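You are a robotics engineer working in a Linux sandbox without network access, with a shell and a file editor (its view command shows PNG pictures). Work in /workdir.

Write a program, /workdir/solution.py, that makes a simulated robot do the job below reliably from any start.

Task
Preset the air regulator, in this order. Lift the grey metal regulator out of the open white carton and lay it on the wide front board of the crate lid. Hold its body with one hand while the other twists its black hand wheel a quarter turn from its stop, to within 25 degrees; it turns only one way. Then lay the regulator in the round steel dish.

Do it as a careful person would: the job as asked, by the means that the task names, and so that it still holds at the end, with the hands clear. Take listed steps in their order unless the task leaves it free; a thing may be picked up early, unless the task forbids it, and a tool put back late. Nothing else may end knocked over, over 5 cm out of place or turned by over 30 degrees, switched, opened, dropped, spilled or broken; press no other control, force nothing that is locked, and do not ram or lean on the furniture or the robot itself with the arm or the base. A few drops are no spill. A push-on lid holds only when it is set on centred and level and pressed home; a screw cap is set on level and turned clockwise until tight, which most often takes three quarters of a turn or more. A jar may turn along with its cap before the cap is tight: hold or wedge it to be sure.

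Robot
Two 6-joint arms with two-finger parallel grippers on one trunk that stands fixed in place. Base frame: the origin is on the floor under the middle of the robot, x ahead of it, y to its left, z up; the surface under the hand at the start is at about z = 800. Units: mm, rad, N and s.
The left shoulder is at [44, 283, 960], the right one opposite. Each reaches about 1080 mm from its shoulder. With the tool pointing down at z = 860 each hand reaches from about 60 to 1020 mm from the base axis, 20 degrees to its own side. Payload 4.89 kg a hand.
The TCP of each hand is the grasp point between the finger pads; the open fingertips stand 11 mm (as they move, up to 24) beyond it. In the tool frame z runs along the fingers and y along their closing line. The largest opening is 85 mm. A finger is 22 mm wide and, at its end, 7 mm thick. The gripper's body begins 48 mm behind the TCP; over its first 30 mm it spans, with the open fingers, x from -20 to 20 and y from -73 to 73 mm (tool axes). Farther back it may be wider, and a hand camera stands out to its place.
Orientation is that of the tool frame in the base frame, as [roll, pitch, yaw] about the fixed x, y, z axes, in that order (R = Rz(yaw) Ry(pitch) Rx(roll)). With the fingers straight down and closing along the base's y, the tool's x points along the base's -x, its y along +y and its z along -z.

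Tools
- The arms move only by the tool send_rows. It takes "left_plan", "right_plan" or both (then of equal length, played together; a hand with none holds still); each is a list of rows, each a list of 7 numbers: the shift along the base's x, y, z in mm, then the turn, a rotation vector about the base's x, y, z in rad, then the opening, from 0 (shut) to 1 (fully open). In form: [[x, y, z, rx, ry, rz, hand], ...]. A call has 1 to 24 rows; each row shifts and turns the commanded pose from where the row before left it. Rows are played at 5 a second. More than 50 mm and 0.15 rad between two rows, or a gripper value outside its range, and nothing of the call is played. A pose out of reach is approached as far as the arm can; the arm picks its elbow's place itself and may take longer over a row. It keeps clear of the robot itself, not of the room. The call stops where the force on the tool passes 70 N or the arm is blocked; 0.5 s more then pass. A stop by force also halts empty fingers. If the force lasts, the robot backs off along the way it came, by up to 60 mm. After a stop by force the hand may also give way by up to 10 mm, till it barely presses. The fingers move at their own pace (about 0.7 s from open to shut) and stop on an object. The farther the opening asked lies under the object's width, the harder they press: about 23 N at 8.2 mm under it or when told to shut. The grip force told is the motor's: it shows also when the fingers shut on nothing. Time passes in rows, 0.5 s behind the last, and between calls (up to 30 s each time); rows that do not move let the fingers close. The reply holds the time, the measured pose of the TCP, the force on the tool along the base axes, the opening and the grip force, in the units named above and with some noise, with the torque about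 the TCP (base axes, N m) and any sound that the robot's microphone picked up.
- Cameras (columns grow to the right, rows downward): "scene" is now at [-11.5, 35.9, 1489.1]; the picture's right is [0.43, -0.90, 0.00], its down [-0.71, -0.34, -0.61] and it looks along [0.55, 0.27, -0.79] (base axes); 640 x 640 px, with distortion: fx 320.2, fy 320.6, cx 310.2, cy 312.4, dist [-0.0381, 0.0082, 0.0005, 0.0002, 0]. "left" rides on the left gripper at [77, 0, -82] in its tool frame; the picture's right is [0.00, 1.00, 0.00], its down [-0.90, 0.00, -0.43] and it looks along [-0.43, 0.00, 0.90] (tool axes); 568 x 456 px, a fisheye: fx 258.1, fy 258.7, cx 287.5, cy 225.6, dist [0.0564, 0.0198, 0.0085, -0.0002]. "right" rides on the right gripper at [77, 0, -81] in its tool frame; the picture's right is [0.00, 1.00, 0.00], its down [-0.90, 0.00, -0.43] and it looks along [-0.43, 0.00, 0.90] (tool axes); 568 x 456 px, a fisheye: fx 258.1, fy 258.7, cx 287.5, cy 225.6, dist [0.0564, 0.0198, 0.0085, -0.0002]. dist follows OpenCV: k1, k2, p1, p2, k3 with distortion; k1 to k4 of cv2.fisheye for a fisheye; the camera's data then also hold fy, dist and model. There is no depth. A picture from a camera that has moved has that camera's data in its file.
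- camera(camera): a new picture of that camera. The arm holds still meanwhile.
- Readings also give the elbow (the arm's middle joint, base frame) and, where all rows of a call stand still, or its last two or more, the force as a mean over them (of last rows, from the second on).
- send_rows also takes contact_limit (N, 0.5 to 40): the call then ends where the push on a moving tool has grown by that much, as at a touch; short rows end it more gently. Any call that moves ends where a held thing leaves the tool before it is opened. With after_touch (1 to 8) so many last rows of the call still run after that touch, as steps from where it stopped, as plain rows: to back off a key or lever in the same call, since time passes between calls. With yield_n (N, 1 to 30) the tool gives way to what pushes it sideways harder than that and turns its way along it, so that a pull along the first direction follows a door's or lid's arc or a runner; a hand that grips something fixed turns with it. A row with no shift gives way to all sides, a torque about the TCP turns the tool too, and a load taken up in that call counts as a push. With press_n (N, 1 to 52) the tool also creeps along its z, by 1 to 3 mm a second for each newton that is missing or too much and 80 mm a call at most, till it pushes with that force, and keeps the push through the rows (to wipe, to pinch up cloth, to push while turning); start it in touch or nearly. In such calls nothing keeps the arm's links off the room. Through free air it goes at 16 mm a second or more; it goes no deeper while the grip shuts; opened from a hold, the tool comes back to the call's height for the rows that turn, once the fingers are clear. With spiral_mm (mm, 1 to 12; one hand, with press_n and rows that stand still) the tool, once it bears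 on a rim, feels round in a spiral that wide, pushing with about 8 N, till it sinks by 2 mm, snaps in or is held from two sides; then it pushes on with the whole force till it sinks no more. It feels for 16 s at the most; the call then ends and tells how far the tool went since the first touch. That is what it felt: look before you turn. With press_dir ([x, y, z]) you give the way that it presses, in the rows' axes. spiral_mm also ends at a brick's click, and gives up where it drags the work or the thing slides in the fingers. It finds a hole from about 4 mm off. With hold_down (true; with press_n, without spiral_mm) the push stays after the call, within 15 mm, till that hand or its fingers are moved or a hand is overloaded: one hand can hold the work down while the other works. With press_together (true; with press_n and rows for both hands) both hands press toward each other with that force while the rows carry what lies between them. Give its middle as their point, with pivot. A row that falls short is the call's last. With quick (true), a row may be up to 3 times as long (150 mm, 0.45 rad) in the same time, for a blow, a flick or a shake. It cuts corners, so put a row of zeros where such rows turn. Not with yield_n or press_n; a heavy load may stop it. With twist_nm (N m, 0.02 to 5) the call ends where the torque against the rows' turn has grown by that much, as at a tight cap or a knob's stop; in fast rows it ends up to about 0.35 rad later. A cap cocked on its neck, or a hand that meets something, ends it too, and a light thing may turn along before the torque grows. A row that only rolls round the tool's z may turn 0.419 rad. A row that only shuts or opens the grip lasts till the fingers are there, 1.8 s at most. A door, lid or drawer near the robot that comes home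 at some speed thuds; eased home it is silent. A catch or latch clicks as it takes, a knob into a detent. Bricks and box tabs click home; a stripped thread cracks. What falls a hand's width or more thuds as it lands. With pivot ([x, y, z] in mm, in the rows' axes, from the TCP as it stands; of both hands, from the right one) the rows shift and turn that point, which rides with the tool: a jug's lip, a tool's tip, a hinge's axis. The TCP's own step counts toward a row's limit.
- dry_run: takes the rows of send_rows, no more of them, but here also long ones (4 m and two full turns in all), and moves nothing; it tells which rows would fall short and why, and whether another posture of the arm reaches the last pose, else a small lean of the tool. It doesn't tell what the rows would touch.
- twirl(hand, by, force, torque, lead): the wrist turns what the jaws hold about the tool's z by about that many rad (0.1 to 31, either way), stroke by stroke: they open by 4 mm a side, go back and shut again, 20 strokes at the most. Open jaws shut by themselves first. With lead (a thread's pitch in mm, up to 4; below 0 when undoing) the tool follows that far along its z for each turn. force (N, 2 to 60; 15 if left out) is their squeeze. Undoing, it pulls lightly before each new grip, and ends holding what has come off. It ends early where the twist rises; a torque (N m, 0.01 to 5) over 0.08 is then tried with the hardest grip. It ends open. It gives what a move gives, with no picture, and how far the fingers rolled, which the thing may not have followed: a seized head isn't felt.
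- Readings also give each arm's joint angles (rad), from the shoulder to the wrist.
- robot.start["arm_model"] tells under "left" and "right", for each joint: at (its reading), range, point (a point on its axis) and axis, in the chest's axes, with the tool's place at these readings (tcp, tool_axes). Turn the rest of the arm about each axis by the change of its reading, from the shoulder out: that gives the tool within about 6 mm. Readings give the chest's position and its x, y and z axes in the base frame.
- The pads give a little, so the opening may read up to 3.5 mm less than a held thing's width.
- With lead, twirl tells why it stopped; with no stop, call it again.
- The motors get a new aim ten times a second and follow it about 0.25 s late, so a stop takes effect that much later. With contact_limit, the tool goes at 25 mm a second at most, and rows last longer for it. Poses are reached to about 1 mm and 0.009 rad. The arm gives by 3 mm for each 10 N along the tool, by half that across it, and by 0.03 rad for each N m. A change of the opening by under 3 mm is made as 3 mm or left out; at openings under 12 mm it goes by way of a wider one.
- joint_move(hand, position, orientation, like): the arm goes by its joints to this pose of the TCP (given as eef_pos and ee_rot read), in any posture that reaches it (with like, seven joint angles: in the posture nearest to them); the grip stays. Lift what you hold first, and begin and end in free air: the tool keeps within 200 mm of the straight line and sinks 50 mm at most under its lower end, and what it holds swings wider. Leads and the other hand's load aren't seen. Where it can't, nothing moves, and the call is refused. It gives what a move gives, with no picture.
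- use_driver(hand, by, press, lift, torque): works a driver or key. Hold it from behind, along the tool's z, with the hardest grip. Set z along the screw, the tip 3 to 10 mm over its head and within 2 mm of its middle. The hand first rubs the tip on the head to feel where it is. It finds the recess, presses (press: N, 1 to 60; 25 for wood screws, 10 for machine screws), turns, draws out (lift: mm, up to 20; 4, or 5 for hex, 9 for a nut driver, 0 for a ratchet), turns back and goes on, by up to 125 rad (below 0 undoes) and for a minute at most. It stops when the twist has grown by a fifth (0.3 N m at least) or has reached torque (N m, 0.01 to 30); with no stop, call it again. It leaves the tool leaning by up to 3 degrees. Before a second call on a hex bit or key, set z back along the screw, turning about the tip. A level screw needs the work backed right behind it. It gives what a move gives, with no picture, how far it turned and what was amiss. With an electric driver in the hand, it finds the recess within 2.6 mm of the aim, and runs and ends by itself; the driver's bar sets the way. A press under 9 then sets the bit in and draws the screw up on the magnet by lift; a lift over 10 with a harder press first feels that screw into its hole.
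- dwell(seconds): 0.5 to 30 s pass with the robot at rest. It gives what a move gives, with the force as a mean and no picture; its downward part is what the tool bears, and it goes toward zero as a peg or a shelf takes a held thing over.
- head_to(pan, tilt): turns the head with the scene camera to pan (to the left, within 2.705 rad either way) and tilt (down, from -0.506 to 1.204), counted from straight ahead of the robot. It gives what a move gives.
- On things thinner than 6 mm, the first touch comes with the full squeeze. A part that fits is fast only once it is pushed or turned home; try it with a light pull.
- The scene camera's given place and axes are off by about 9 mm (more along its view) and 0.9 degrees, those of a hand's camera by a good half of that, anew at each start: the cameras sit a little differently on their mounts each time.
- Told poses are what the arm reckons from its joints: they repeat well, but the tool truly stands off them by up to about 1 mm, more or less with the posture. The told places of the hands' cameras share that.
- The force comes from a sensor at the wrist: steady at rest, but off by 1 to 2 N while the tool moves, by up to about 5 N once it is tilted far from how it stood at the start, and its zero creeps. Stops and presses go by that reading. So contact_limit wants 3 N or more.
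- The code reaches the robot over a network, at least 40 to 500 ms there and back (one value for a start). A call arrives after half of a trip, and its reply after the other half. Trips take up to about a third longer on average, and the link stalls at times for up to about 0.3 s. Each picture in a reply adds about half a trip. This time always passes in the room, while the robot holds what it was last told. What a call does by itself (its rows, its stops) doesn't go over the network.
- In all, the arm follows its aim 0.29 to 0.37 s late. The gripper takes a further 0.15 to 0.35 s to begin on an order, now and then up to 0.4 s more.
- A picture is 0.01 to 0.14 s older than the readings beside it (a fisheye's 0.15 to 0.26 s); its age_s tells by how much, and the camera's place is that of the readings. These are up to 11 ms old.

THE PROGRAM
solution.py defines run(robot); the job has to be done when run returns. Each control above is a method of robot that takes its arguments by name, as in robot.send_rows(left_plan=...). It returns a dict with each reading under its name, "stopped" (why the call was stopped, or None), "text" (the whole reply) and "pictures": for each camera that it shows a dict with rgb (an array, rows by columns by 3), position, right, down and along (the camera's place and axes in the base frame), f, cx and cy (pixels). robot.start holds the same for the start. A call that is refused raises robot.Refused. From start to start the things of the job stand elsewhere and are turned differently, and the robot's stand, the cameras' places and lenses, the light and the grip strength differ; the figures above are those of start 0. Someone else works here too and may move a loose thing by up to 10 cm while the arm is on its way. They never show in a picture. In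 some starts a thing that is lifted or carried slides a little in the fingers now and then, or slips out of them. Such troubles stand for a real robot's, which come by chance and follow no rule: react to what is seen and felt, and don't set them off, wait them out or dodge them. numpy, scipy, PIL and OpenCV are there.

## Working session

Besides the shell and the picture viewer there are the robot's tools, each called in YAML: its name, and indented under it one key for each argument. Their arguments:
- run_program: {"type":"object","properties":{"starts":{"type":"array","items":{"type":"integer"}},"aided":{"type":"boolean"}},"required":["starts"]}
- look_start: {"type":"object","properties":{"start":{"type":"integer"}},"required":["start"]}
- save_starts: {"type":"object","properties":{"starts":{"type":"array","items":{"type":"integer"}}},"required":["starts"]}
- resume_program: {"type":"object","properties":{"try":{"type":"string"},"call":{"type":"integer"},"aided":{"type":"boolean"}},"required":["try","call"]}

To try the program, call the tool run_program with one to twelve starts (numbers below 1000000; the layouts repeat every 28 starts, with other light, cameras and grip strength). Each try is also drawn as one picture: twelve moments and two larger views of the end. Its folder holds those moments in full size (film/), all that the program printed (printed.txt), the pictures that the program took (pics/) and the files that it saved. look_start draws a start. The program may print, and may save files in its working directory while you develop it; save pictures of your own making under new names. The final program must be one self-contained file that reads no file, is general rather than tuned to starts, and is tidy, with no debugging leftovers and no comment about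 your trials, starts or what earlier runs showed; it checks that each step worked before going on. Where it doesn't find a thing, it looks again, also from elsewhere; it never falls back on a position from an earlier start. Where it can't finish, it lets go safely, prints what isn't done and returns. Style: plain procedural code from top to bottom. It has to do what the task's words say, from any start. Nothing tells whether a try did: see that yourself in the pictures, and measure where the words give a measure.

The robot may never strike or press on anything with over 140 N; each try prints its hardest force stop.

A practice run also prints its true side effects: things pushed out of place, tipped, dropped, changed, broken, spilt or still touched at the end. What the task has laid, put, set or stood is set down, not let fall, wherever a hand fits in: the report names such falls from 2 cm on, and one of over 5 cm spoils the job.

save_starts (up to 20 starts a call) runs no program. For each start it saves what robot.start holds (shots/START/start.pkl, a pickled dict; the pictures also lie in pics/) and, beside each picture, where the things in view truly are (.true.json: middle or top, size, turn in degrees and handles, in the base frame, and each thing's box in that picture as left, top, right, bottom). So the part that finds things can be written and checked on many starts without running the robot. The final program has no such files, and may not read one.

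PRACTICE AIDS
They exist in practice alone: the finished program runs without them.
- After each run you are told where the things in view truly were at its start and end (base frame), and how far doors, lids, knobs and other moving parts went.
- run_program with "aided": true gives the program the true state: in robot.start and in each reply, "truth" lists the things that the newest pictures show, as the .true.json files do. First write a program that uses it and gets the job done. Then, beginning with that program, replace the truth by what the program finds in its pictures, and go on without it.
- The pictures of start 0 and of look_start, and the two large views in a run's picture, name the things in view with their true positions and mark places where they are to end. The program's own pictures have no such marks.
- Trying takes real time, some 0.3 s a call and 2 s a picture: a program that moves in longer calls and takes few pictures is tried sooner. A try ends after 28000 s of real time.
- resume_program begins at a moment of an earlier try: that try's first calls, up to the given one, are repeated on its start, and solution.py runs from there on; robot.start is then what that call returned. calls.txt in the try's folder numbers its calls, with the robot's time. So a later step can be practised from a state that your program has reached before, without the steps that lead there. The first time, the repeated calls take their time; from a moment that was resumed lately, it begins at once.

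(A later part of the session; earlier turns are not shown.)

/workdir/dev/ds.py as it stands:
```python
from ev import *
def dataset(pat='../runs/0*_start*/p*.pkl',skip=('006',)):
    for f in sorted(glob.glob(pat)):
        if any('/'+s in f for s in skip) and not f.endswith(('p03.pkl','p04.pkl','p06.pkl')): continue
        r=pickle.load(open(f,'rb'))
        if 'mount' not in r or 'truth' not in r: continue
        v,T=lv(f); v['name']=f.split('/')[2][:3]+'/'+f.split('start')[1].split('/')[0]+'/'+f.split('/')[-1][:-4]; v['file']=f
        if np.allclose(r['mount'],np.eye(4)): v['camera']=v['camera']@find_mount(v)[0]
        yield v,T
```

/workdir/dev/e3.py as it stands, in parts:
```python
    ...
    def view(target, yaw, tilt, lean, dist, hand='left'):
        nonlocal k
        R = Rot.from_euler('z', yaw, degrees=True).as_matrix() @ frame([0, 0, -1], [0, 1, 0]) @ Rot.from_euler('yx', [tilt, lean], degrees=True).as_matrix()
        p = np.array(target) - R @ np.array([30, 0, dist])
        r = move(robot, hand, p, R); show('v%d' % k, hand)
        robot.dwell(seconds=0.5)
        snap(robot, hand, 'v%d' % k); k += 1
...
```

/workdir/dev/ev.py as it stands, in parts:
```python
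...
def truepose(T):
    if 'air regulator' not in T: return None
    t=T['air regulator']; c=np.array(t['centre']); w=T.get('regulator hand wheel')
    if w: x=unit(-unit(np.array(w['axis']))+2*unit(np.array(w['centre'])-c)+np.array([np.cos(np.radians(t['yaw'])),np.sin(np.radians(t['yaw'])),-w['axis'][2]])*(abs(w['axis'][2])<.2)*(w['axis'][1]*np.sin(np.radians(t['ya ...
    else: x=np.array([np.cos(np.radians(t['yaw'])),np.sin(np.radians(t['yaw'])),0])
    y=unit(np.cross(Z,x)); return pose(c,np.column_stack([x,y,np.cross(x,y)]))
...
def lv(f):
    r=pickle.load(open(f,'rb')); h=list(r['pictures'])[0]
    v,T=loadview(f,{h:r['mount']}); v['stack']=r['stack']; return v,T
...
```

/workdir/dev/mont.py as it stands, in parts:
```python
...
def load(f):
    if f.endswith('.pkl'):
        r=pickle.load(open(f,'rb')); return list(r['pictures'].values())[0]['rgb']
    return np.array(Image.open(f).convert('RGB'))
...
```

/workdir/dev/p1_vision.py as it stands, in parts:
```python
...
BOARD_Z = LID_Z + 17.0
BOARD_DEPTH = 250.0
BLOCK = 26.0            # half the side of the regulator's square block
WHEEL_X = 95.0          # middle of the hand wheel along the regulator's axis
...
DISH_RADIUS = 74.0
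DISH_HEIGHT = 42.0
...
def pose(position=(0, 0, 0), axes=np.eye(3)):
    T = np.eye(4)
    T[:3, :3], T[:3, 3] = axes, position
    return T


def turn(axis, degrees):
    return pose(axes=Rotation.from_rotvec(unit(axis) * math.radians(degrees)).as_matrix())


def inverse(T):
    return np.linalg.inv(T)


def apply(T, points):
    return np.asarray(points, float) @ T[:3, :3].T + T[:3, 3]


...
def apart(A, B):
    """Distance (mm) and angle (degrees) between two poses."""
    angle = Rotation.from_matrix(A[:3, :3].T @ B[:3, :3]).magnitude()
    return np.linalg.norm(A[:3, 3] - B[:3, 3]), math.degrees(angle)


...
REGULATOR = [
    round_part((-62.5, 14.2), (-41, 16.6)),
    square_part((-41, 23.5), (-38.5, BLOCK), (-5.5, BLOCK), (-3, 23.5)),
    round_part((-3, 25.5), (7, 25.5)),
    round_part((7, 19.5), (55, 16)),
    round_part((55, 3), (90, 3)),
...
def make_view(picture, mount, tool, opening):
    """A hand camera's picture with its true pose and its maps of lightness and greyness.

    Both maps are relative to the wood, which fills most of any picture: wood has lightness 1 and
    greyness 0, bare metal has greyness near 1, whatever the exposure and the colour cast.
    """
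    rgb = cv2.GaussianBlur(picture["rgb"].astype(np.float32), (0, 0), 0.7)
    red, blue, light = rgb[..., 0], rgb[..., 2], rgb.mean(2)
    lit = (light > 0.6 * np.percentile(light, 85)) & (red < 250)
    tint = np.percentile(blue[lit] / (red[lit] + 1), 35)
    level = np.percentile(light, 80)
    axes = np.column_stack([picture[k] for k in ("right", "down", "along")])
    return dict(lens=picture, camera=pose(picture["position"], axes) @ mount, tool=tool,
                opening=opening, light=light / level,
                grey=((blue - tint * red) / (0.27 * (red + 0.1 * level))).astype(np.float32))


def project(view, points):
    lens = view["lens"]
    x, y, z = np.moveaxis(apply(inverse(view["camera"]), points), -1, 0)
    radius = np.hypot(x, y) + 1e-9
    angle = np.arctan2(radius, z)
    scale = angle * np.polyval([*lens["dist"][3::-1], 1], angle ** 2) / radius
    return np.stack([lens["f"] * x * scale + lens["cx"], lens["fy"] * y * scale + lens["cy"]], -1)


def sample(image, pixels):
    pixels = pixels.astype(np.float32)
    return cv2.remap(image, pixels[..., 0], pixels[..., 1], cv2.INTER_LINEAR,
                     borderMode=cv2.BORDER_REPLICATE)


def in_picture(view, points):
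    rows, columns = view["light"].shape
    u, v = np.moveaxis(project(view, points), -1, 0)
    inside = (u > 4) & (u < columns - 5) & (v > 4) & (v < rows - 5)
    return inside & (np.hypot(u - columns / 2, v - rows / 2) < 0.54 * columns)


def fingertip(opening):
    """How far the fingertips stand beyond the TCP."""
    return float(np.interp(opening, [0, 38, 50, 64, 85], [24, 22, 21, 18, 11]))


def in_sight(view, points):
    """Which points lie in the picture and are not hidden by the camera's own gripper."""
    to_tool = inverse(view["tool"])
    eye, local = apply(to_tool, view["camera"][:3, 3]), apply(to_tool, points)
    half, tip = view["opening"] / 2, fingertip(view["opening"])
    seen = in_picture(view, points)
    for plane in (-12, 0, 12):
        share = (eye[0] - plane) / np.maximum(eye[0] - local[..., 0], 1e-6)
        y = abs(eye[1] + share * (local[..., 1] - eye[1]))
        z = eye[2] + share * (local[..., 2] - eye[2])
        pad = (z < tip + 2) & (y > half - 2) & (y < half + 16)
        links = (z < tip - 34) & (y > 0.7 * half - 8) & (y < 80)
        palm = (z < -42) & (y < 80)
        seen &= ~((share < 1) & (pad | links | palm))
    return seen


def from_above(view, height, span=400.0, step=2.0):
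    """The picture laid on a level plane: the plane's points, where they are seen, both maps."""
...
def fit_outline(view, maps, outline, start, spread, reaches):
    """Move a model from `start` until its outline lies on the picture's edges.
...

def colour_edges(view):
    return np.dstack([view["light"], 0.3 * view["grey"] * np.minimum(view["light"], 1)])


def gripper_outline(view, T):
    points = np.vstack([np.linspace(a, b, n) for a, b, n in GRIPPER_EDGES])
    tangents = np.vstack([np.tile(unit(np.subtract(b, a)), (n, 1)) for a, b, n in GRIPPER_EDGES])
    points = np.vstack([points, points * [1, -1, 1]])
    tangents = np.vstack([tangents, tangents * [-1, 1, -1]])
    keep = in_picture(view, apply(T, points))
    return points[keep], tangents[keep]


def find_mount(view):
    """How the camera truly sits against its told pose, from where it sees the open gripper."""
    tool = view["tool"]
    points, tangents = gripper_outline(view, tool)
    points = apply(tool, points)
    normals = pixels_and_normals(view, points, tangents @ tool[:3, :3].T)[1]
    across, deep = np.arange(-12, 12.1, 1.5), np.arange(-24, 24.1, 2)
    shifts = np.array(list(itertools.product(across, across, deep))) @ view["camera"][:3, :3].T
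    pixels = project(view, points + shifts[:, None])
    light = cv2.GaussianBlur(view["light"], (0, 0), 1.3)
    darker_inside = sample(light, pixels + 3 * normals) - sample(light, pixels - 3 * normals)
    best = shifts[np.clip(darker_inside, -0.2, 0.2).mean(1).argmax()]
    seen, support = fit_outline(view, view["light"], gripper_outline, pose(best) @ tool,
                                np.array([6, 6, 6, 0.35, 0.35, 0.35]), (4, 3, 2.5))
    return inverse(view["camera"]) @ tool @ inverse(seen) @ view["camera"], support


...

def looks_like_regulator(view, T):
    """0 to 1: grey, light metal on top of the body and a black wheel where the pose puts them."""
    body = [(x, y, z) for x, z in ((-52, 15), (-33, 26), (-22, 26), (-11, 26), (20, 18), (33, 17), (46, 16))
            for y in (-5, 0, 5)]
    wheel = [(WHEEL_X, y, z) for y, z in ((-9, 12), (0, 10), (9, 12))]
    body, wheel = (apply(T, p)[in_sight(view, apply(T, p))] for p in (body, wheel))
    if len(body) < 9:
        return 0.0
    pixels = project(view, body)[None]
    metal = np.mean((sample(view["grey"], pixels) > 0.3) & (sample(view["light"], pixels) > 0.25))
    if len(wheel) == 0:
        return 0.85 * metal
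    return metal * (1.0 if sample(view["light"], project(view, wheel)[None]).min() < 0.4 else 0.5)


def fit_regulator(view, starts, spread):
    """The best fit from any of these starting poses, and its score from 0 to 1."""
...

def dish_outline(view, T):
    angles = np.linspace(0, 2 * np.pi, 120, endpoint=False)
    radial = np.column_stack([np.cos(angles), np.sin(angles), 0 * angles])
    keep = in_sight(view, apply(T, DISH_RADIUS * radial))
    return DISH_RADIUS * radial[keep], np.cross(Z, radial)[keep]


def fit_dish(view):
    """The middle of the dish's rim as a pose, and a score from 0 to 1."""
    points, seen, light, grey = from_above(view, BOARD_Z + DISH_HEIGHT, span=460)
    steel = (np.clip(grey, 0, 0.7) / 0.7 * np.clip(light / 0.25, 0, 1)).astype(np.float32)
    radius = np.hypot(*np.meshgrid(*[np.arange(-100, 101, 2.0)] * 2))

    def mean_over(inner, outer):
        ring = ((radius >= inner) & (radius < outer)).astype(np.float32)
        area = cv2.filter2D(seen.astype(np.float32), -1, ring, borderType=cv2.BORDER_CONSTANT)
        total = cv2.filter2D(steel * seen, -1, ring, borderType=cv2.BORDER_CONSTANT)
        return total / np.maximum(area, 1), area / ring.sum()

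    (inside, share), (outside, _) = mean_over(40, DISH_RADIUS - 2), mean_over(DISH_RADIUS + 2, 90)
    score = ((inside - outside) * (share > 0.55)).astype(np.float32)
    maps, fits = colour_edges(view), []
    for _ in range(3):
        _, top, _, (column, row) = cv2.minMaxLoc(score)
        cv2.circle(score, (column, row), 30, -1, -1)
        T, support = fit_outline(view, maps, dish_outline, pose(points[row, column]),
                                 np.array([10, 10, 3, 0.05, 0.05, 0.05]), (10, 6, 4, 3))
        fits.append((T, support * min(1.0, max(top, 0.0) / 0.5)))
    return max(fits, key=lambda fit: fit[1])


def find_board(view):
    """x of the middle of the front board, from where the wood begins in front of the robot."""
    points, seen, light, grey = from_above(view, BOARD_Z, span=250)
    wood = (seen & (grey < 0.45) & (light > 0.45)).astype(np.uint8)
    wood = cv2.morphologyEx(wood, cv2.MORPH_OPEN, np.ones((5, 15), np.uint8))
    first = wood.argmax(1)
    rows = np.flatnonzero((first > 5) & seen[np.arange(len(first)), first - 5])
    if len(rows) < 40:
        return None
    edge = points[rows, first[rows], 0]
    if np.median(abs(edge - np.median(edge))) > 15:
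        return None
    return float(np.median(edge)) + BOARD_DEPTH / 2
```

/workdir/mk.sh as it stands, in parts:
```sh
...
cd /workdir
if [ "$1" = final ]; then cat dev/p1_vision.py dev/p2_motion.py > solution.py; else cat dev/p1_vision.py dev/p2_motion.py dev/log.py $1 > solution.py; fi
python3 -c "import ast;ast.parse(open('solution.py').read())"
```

```bash
cd /workdir/dev && cat > feat.py <<'E'
from ds import *
fits=pickle.load(open('fits.pkl','rb'))
def facing(view,T,xs,rs,angles):
    eye=apply(inverse(T),view['camera'][:3,3]); a=math.atan2(eye[2],eye[1])+np.radians(angles)[:,None]
    return np.stack(np.broadcast_arrays(xs,rs*np.cos(a),rs*np.sin(a)),-1)
def features(view,T):
    xs=np.linspace(14,50,10)
    bonnet=facing(view,T,xs,np.interp(xs,[7,55],[19.5,16]),[-40,-20,0,20,40])
    eye=apply(inverse(T),view['camera'][:3,3])
    k=round(math.atan2(-eye[1],eye[2])/(np.pi/2))
    block=apply(turn(X,90*k),np.stack(np.broadcast_arrays(np.linspace(-35,-9,10),np.array([-18,-14,14,18,0 if k==0 else 16])[:,None],26.),-1))
    P=apply(T,np.concatenate([bonnet,block])); seen=in_sight(view,P).all(1)
    if seen.sum()<5: return [0,9,9,9,0]
    px=project(view,P[seen]); L=sample(view['light'],px); G=sample(view['grey'],px)
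    metal=np.mean((G>.3)&(L>.25))
    rough=np.mean(abs(np.diff(L,axis=1)))/np.mean(L)
    rough2=np.mean(L.std(1))/np.mean(L)
    W=apply(T,[(95,y,z) for y in(-11,0,11) for z in(-8,0,8)])+ 0; W=W[in_sight(view,W)]
    wl=np.percentile(sample(view['light'],project(view,W)[None]),70) if len(W) else -1
    return [metal,rough,rough2,wl,np.mean(L)]
rows=[];last=None
for f,name,F,s,near,fromtruth,vis,cam in fits:
    if f!=last: v,T=lv(f); v['camera']=cam; last=f
    rows.append((name,near,fromtruth,vis,s,looks_like_regulator(v,F),*features(v,F)))
print('TRUE (from truth)')
for r in rows:
    if r[2]: print(r[0],r[1],np.round(r[4:],2).tolist())
print('FALSE')
for r in sorted([r for r in rows if not r[1]],key=lambda r:-r[4]*r[6])[:40]: print(r[0],np.round(r[4:],2).tolist())
miss=[r[0] for r in rows if r[2] and not any(q[0]==r[0] and q[1] and not q[2] for q in rows)]; print('no guess',miss)
E
python3 feat.py
```

```text
TRUE (from truth)
006/0/p03 True [0.67, 1.0, 1.0, 0.01, 0.01, 0.15, 0.84]
006/0/p04 True [0.65, 1.0, 0.9, 0.02, 0.06, 0.11, 0.68]
006/0/p06 True [0.75, 1.0, 0.9, 0.01, 0.01, 0.15, 0.93]
007/0/p03 True [0.69, 1.0, 1.0, 0.01, 0.01, 0.14, 0.83]
007/0/p04 True [0.64, 1.0, 0.9, 0.02, 0.05, 0.11, 0.68]
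007/0/p06 True [0.7, 1.0, 1.0, 0.01, 0.01, 0.23, 1.0]
007/0/p07 True [0.75, 1.0, 1.0, 0.01, 0.02, 0.23, 1.0]
007/0/p08 True [0.73, 1.0, 1.0, 0.02, 0.06, 0.2, 0.75]
007/0/p10 True [0.74, 1.0, 1.0, 0.01, 0.02, 0.22, 1.0]
007/0/p11 True [0.73, 1.0, 1.0, 0.03, 0.08, 0.2, 0.71]
007/0/p13 True [0.8, 1.0, 1.0, 0.01, 0.02, 0.31, 1.01]
007/0/p14 True [0.75, 1.0, 1.0, 0.02, 0.04, 0.2, 0.79]
007/0/p16 True [0.77, 1.0, 1.0, 0.0, 0.01, 0.29, 1.05]
007/0/p33 True [0.9, 0.85, 0.96, 0.03, 0.05, 0.17, 0.56]
008/11/p03 True [0.79, 1.0, 1.0, 0.01, 0.01, 0.11, 0.84]
008/11/p04 True [0.67, 1.0, 0.9, 0.02, 0.04, 0.09, 0.71]
008/11/p06 True [0.89, 1.0, 1.0, 0.01, 0.02, 0.21, 1.02]
008/11/p07 True [0.82, 1.0, 1.0, 0.02, 0.05, 0.19, 0.73]
008/11/p09 True [0.81, 1.0, 1.0, 0.01, 0.02, 0.28, 1.06]
008/11/p10 True [0.74, 1.0, 1.0, 0.02, 0.06, 0.16, 0.77]
008/11/p13 True [0.79, 1.0, 1.0, 0.01, 0.01, 0.26, 1.03]
008/11/p14 True [0.73, 1.0, 1.0, 0.01, 0.01, 0.3, 1.03]
008/3/p03 True [0.81, 1.0, 1.0, 0.01, 0.01, 0.14, 0.86]
008/3/p04 True [0.66, 1.0, 0.9, 0.01, 0.04, 0.09, 0.67]
008/3/p06 True [0.77, 1.0, 1.0, 0.01, 0.01, 0.23, 0.99]
008/3/p07 True [0.77, 1.0, 0.97, 0.02, 0.04, 0.19, 0.72]
008/3/p08 True [0.69, 1.0, 1.0, 0.01, 0.03, 0.2, 0.72]
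008/3/p10 True [0.77, 1.0, 1.0, 0.01, 0.01, 0.29, 1.01]
008/3/p11 True [0.8, 1.0, 1.0, 0.02, 0.05, 0.16, 0.8]
008/3/p13 True [0.82, 1.0, 1.0, 0.01, 0.01, 0.31, 1.07]
008/3/p14 True [0.8, 1.0, 1.0, 0.01, 0.01, 0.32, 1.07]
008/4/p03 True [0.75, 1.0, 1.0, 0.01, 0.01, 0.16, 0.85]
008/4/p04 True [0.67, 0.95, 0.87, 0.01, 0.03, 0.11, 0.69]
008/4/p05 True [0.72, 1.0, 1.0, 0.01, 0.01, 0.23, 0.87]
008/4/p06 True [0.77, 1.0, 0.9, 0.01, 0.02, 0.24, 1.07]
008/4/p07 True [0.78, 1.0, 1.0, 0.01, 0.02, 0.29, 1.13]
008/4/p08 True [0.62, 1.0, 1.0, 0.02, 0.03, 0.19, 0.75]
008/4/p10 True [0.77, 1.0, 1.0, 0.01, 0.01, 0.23, 1.01]
008/4/p11 True [0.62, 1.0, 1.0, 0.02, 0.03, 0.19, 0.79]
008/4/p13 True [0.74, 1.0, 1.0, 0.01, 0.01, 0.27, 0.95]
008/4/p14 True [0.75, 1.0, 1.0, 0.02, 0.05, 0.19, 0.78]
008/4/p15 True [0.74, 1.0, 1.0, 0.02, 0.05, 0.2, 0.76]
008/4/p18 True [0.82, 1.0, 1.0, 0.01, 0.02, 0.29, 1.0]
008/4/p19 True [0.8, 1.0, 1.0, 0.01, 0.02, 0.3, 1.0]
008/7/p03 True [0.76, 1.0, 1.0, 0.01, 0.01, 0.16, 0.85]
008/7/p04 True [0.66, 0.86, 0.81, 0.02, 0.04, 0.08, 0.6]
008/7/p05 True [0.77, 1.0, 0.97, 0.01, 0.01, 0.14, 0.85]
008/7/p06 True [0.62, 0.81, 0.8, 0.02, 0.04, 0.08, 0.6]
008/7/p07 True [0.7, 1.0, 0.9, 0.01, 0.01, 0.14, 0.86]
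008/7/p08 True [0.62, 0.86, 0.8, 0.02, 0.04, 0.09, 0.6]
008/7/p09 True [0.74, 1.0, 0.91, 0.01, 0.01, 0.14, 0.87]
008/7/p10 True [0.66, 0.86, 0.81, 0.02, 0.04, 0.08, 0.6]
008/7/p11 True [0.77, 1.0, 0.9, 0.01, 0.01, 0.13, 0.86]
008/7/p12 True [0.65, 0.86, 0.8, 0.02, 0.05, 0.1, 0.6]
008/7/p13 True [0.71, 1.0, 0.9, 0.01, 0.01, 0.14, 0.86]
008/7/p14 True [0.65, 0.81, 0.8, 0.02, 0.04, 0.09, 0.6]
008/7/p15 True [0.73, 1.0, 0.91, 0.01, 0.01, 0.13, 0.87]
008/7/p16 True [0.63, 0.81, 0.81, 0.02, 0.04, 0.1, 0.6]
008/7/p17 True [0.78, 1.0, 0.9, 0.01, 0.01, 0.14, 0.87]
008/7/p18 True [0.66, 0.81, 0.8, 0.02, 0.04, 0.09, 0.61]
009/11/p03 True [0.78, 1.0, 1.0, 0.01, 0.01, 0.11, 0.84]
009/11/p04 True [0.71, 1.0, 0.9, 0.02, 0.04, 0.09, 0.72]
009/11/p08 True [0.69, 1.0, 0.9, 0.01, 0.03, 0.09, 0.75]
009/11/p09 True [0.79, 1.0, 1.0, 0.01, 0.03, 0.12, 0.88]
009/11/p10 True [0.64, 1.0, 0.93, 0.02, 0.04, 0.11, 0.67]
009/11/p17 True [0.78, 1.0, 0.95, 0.01, 0.03, 0.19, 0.82]
009/4/p03 True [0.78, 1.0, 1.0, 0.01, 0.01, 0.17, 0.85]
009/4/p04 True [0.69, 1.0, 0.87, 0.01, 0.02, 0.12, 0.69]
009/4/p08 True [0.67, 1.0, 0.9, 0.01, 0.02, 0.12, 0.73]
009/4/p09 True [0.76, 1.0, 0.99, 0.01, 0.01, 0.14, 0.88]
FALSE
008/3/p01 [0.76, 0.85, 1.0, 0.01, 0.01, -1.0, 1.14]
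007/0/p26 [0.65, 0.85, 1.0, 0.17, 0.26, 0.33, 0.55]
007/0/p26 [0.63, 0.85, 1.0, 0.04, 0.11, 0.27, 0.55]
008/7/p01 [0.62, 0.85, 1.0, 0.02, 0.03, -1.0, 1.28]
007/0/p20 [0.62, 0.85, 1.0, 0.1, 0.2, -1.0, 0.6]
008/3/p01 [0.61, 0.85, 1.0, 0.01, 0.02, -1.0, 1.21]
007/0/p25 [0.64, 0.43, 0.94, 0.01, 0.04, 1.21, 1.09]
008/4/p03 [0.59, 0.81, 1.0, 0.09, 0.19, -1.0, 0.44]
009/11/p03 [0.67, 0.85, 0.87, 0.08, 0.15, -1.0, 0.55]
006/0/p03 [0.58, 0.5, 1.0, 0.06, 0.15, 0.53, 0.47]
008/3/p02 [0.64, 0.85, 0.89, 0.11, 0.19, -1.0, 0.55]
007/0/p28 [0.57, 0.8, 0.98, 0.19, 0.25, -1.0, 0.5]
009/4/p03 [0.57, 0.85, 0.97, 0.09, 0.17, -1.0, 0.47]
008/11/p03 [0.64, 0.85, 0.87, 0.07, 0.15, -1.0, 0.56]
009/11/p01 [0.55, 0.85, 1.0, 0.02, 0.03, -1.0, 1.14]
008/4/p06 [0.69, 0.27, 0.78, 0.04, 0.07, -1.0, 0.55]
007/0/p03 [0.53, 0.5, 1.0, 0.06, 0.14, 0.59, 0.48]
008/3/p01 [0.53, 0.51, 1.0, 0.01, 0.01, -1.0, 1.2]
007/0/p16 [0.53, 0.85, 1.0, 0.03, 0.08, -1.0, 0.79]
008/3/p03 [0.59, 0.85, 0.9, 0.07, 0.19, -1.0, 0.54]
007/0/p20 [0.53, 0.5, 1.0, 0.13, 0.23, 0.61, 0.55]
007/0/p23 [0.66, 0.31, 0.8, 0.01, 0.02, 0.48, 0.5]
007/0/p32 [0.51, 0.5, 0.99, 0.13, 0.25, 0.52, 0.82]
007/0/p18 [0.53, 0.76, 0.94, 0.03, 0.05, -1.0, 0.85]
007/0/p16 [0.55, 0.9, 0.9, 0.08, 0.24, 0.95, 0.9]
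008/3/p03 [0.48, 0.43, 1.0, 0.07, 0.15, 0.87, 0.75]
009/11/p01 [0.54, 0.38, 0.88, 0.02, 0.04, 0.86, 1.12]
008/11/p01 [0.47, 0.85, 1.0, 0.02, 0.03, -1.0, 1.13]
007/0/p24 [0.52, 0.85, 0.9, 0.08, 0.17, -1.0, 0.75]
008/4/p10 [0.47, 0.85, 1.0, 0.01, 0.02, -1.0, 0.84]
007/0/p31 [0.56, 0.4, 0.84, 0.03, 0.11, 1.25, 1.26]
008/11/p01 [0.52, 0.76, 0.89, 0.02, 0.04, 0.86, 1.12]
007/0/p20 [0.46, 0.29, 1.0, 0.08, 0.13, 0.94, 1.04]
008/7/p01 [0.46, 0.76, 1.0, 0.01, 0.02, -1.0, 1.3]
007/0/p19 [0.57, 0.5, 0.8, 0.02, 0.06, 0.44, 0.48]
009/4/p02 [0.46, 0.85, 1.0, 0.02, 0.03, 0.65, 0.69]
009/11/p01 [0.46, 0.5, 1.0, 0.01, 0.02, 0.87, 1.14]
008/4/p02 [0.45, 0.85, 1.0, 0.02, 0.03, 0.66, 0.69]
008/3/p14 [0.45, 0.85, 1.0, 0.02, 0.04, -1.0, 0.87]
009/4/p02 [0.45, 0.85, 1.0, 0.02, 0.03, 0.74, 0.68]
no guess ['007/0/p16', '007/0/p33', '008/11/p13', '008/11/p14', '008/3/p13', '008/3/p14', '008/4/p18', '008/4/p19']
```

```bash
cd /workdir && cp -r dev dev_bak1 && python3 - <<'E'
s=open('dev/p1_vision.py').read()

old=s[s.index('    axes = np.column_stack([picture[k]'):s.index('def project(')]
new='''    light, grey = light / level, (blue - tint * red) / (0.27 * (red + 0.1 * level))
    axes = np.column_stack([picture[k] for k in ("right", "down", "along")])
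    return dict(lens=picture, camera=pose(picture["position"], axes) @ mount, tool=tool,
                opening=opening, light=light, grey=grey.astype(np.float32),
                colour=np.dstack([light, 0.3 * grey * np.minimum(light, 1)]).astype(np.float32),
                covered=np.zeros_like(light))


'''
s=s.replace(old,new)
s=s.replace('''    """Which points lie in the picture and are not hidden by the camera's own gripper."""''','''    """Which points lie in the picture, not hidden by the camera's own gripper or by its load."""''')
s=s.replace('''    seen = in_picture(view, points)
    for plane''','''    covered = sample(view["covered"], np.atleast_2d(project(view, points).T).T.reshape(1, -1, 2))
    seen = in_picture(view, points)
    for plane''') if False else s
old=s[s.index('def sample('):s.index('def fingertip')]
new='''def sample(image, pixels):
    """The image's values at a list or a grid of pixel positions."""
    grid = np.float32(pixels if pixels.ndim == 3 else pixels[None])
    values = cv2.remap(image, grid[..., 0], grid[..., 1], cv2.INTER_LINEAR, borderMode=cv2.BORDER_REPLICATE)
    return values if pixels.ndim == 3 else values[0]


def in_picture(view, points):
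    rows, columns = view["light"].shape
    pixels = project(view, points)
    u, v = np.moveaxis(pixels, -1, 0)
    inside = (u > 4) & (u < columns - 5) & (v > 4) & (v < rows - 5)
    inside &= np.hypot(u - columns / 2, v - rows / 2) < 0.54 * columns
    return inside & (sample(view["covered"], pixels) == 0)


def cover_load(view, regulator):
    """Mark the part of the picture that the held regulator covers."""
    for part in REGULATOR:
        hull = cv2.convexHull(project(view, apply(regulator, part)).astype(np.int32))
        cv2.fillConvexPoly(view["covered"], hull, 1)
    view["covered"] = cv2.dilate(view["covered"], np.ones((9, 9)))


'''
s=s.replace(old,new)
s=s.replace(s[s.index('def colour_edges'):s.index('def gripper_outline')],'')

old=s[s.index('def looks_like_regulator'):s.index('def dish_outline')]
new='''def fit_regulator(view, start, spread):
    return fit_outline(view, view["colour"], regulator_outline, start, spread, (12, 8, 5, 4, 3))


def looks_like_regulator(view, T, wheel_must_show):
    """0 to 1: smooth grey metal on block and bonnet, and a black wheel, where the pose puts them."""
    eye = apply(inverse(T), view["camera"][:3, 3])
    facing = math.degrees(math.atan2(-eye[1], eye[2]))
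    lines = [apply(T @ turn(X, facing + aside), np.linspace((14, 0, 19), (50, 0, 16.4), 10))
             for aside in (-40, -20, 0, 20, 40)]
    lines += [apply(T @ turn(X, 90 * round(facing / 90)), np.linspace((-35, y, BLOCK), (-9, y, BLOCK), 10))
              for y in (-18, -14, 14, 18)]
    lines = np.array(lines)[in_sight(view, np.array(lines)).all(1)]
    wheel = apply(T, [(WHEEL_X, y, z) for y in (-11, 0, 11) for z in (-8, 0, 8)])
    wheel = wheel[in_sight(view, wheel)]
    if len(lines) < 4 or (wheel_must_show and len(wheel) < 6):
        return 0.0
    light, grey = (sample(view[name], project(view, lines)) for name in ("light", "grey"))
    metal = np.mean((grey > 0.3) & (light > 0.25))
    roughness = np.mean(abs(np.diff(light))) / np.mean(light)
    wheel_light = np.percentile(sample(view["light"], project(view, wheel)), 70) if len(wheel) else 0
    return float(np.interp(metal, [0.4, 0.8], [0, 1]) * np.interp(roughness, [0.03, 0.055], [1, 0])
                 * np.interp(wheel_light, [0.38, 0.55], [1, 0]))


def regulator_guesses(view):
    """Level poses at which the picture shows metal in the regulator's shape, or ending in black."""
    axis_z = BOARD_Z + BLOCK - 5
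    points, seen, light, grey = from_above(view, axis_z + 15)
    metal = np.float32(np.clip(grey / 0.7, 0, 1) * np.clip(light / 0.5, 0, 1) * seen)
    black = np.float32(np.clip(2 - light / 0.3, 0, 1) * seen)
    ticks = np.arange(-130, 131, 2.0)
    x, y = np.meshgrid(ticks, ticks)

    def mean_over(image, shape):
        return cv2.filter2D(image, -1, np.float32(shape / shape.sum()))

    found = []
    for yaw in range(0, 360, 10):
        along, across, _ = np.moveaxis(apply(turn(Z, -yaw), np.stack([x, y, 0 * x], -1)), -1, 0)
        half = np.interp(along, [-63, -61, -42, -40, 6, 8, 54, 56], [-99, 13, 15, 24, 24, 18, 15, -99])
        halo = np.interp(along, [-76, -74, -52, -50, 16, 18, 104, 106], [-99, 28, 28, 40, 40, 32, 28, -99])
        off_wheel = np.maximum(abs(along - WHEEL_X) - 7, abs(across) - 17)
        body = mean_over(metal, abs(across) < half)
        beside = mean_over(metal, (abs(across) < halo) & (abs(across) > half + 4))
        wheel = mean_over(black, off_wheel < 0) - mean_over(black, (off_wheel > 10) & (off_wheel < 18))
        score = body - beside + body * wheel
        for _ in range(3):
            _, top, _, (column, row) = cv2.minMaxLoc(score)
            found.append((top, pose(points[row, column] - 15 * Z) @ turn(Z, yaw)))
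            cv2.circle(score, (column, row), 25, -1, -1)
    guesses = []
    for top, T in sorted(found, key=lambda f: -f[0]):
        if top > 0.15 and all(apart(T, G)[0] > 30 or apart(T, G)[1] > 35 for G in guesses):
            guesses.append(T)
    return guesses[:6]


'''
s=s.replace(old,new)

old=s[s.index('def fit_dish'):s.index('def find_board')]
new='''def fit_dish(view, board):
    """The middle of the rim of the dish on the board, as a pose, and a score from 0 to 1."""
    points, seen, light, grey = from_above(view, BOARD_Z + DISH_HEIGHT, span=460)
    steel = np.float32(np.clip(grey / 0.7, 0, 1) * np.clip(light / 0.25, 0, 1))
    radius = np.hypot(*np.meshgrid(*[np.arange(-100, 101, 2.0)] * 2))

    def mean_over(inner, outer):
        ring = np.float32((radius >= inner) & (radius < outer))
        area = cv2.filter2D(np.float32(seen), -1, ring, borderType=cv2.BORDER_CONSTANT)
        total = cv2.filter2D(steel * seen, -1, ring, borderType=cv2.BORDER_CONSTANT)
        return total / np.maximum(area, 1), area / ring.sum()

    (inside, share), (outside, _) = mean_over(40, DISH_RADIUS - 2), mean_over(DISH_RADIUS + 2, 90)
    on_board = abs(points[..., 0] - board) < BOARD_DEPTH / 2 + 20
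    _, top, _, (column, row) = cv2.minMaxLoc(np.float32((inside - outside) * (share > 0.35) * on_board))
    fits = [fit_outline(view, view["colour"], dish_outline, pose(points[row, column] + (x, y, 0)),
                        (10, 10, 0.01, 0.01, 0.01, 0.01), (6, 4, 3))
            for x, y in ((0, 0), (4, 0), (-4, 0), (0, 4), (0, -4))]
    rim, support = max(fits, key=lambda fit: fit[1])
    return rim, support * min(1.0, top / 0.5)


'''
s=s.replace(old,new)
s=s.replace("np.array([6, 6, 6, 0.35, 0.35, 0.35]), (4, 3, 2.5))","(6, 6, 6, 0.35, 0.35, 0.35), (4, 3, 2.5))")
open('dev/p1_vision.py','w').write(s)
E
cd dev && cat > t.py <<'E'
from ds import *
t0=time.time()
for v,T in dataset('../runs/00[789]_start*/p*.pkl'):
    t=T.get('parts dish'); b=T.get('front lid board')
    board={'0':405,'3':505,'4':405,'7':505,'11':505}[v['name'].split('/')[1]]
    Tt=truepose(T)
    if v['opening']<53 and Tt is not None: cover_load(v,Tt)
    R,s=fit_dish(v,board)
    if t:
        c=np.array(t['top'])+28*Z; e=R[:2,3]-c[:2]
        d=np.linalg.norm((c-v['camera'][:3,3])[:2])
        if s>.25 or d<300: print(v['name'],'%.2f'%s,e,'dist %.0f'%d,'held' if v['opening']<53 else '')
    elif s>.2: print(v['name'],'%.2f'%s,'NOT THERE',R[:3,3])
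print(time.time()-t0)
E
python3 t.py
```

```text
007/0/p01 0.94 [0.7 0.3] dist 427 
007/0/p02 0.93 [ 1. -1.] dist 41 
007/0/p05 0.30 [-117.6  257.1] dist 394 held
007/0/p06 1.00 [ 0.8 -0.9] dist 351 
007/0/p07 1.00 [ 0.7 -0.7] dist 348 
007/0/p10 1.00 [ 0.4 -1.1] dist 351 
007/0/p12 0.39 [-25.6 301.5] dist 96 
007/0/p13 0.24 [-143.9  147.3] dist 259 
007/0/p15 0.94 [ 0.4 -0.1] dist 86 held
007/0/p16 0.95 [1.1 0.1] dist 42 
007/0/p19 1.00 [-5.3 -1.6] dist 368 
007/0/p20 0.13 [21.1 23.4] dist 253 
007/0/p26 0.17 [17.7 21.4] dist 247 
007/0/p30 0.86 [0.9 3.1] dist 381 
007/0/p32 0.91 [2.2 1.8] dist 402 
007/0/p33 0.88 [3.5 2.5] dist 251 
008/11/p02 0.90 [ 0.8 -1.5] dist 188 
008/11/p05 0.41 [-94.1 429.6] dist 571 held
008/11/p08 0.38 [ 47.8 490.6] dist 270 
008/11/p09 0.32 [-136.8  325.6] dist 442 
008/11/p10 0.37 [-92.6 425.9] dist 568 
008/11/p11 0.93 [-0.  -0.4] dist 77 held
008/11/p12 0.88 [-0.1 -0.3] dist 82 held
008/11/p13 0.96 [1.5 0.2] dist 45 
008/11/p14 0.96 [1.5 0.4] dist 46 
008/3/p01 0.80 [0.7 0.9] dist 486 
008/3/p02 0.98 [0.7 0. ] dist 102 
008/3/p05 0.36 [-121.3  290.6] dist 434 held
008/3/p06 0.90 [ 0.2 -1.8] dist 388 
008/3/p09 0.48 [ 22.5 351. ] dist 131 
008/3/p11 0.30 [-130.   279.4] dist 432 
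008/3/p12 0.93 [ 0.5 -0.2] dist 82 held
008/3/p13 0.97 [-0.1 -0.1] dist 45 
008/3/p14 0.97 [-0.2 -0. ] dist 45 
008/4/p01 0.98 [0.7 0.9] dist 421 
008/4/p02 0.91 [ 0.4 -0.5] dist 68 
008/4/p05 1.00 [ 0.2 -0.3] dist 360 
008/4/p07 0.88 [ 0.2 -0.9] dist 372 
008/4/p08 0.30 [ 50.2 263.1] dist 413 
008/4/p10 1.00 [ 0.3 -0.3] dist 347 
008/4/p12 0.46 [-49.2 308. ] dist 108 
008/4/p13 0.19 [-178.8  137.3] dist 264 
008/4/p14 0.25 [ 71.1 245.3] dist 390 
008/4/p16 0.97 [-0.1  0.2] dist 82 held
008/4/p17 0.97 [0.2 0. ] dist 81 held
008/4/p18 0.97 [ 0.8 -0.7] dist 47 
008/4/p19 0.98 [ 0.9 -0.5] dist 46 
008/7/p01 0.97 [ 1.5 -1.3] dist 279 
008/7/p02 0.78 [-0. -2.] dist 236 
008/7/p03 1.00 [ 0.6 -0.2] dist 427 
008/7/p05 0.95 [ 0.2 -0.4] dist 445 
008/7/p07 0.96 [ 0.8 -0.6] dist 446 
008/7/p09 0.93 [ 0.9 -0.4] dist 445 
008/7/p11 0.93 [ 1.4 -0.9] dist 448 
008/7/p13 0.94 [ 0.9 -0.9] dist 447 
008/7/p15 0.93 [ 0.9 -0.8] dist 447 
008/7/p17 0.94 [ 1.  -0.7] dist 448 
009/11/p02 0.92 [ 0.7 -1.2] dist 188 
009/11/p15 0.39 [170.7 606.8] dist 554 held
009/11/p16 0.26 [134.3 364.9] dist 554 held
009/11/p17 0.28 [169.6 605.4] dist 556 
009/4/p01 0.98 [0.7 0.9] dist 421 
009/4/p02 0.88 [ 0.3 -0.4] dist 68 
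009/4/p15 0.31 [ 19.7 776.9] dist 479 held
25.708064079284668
```

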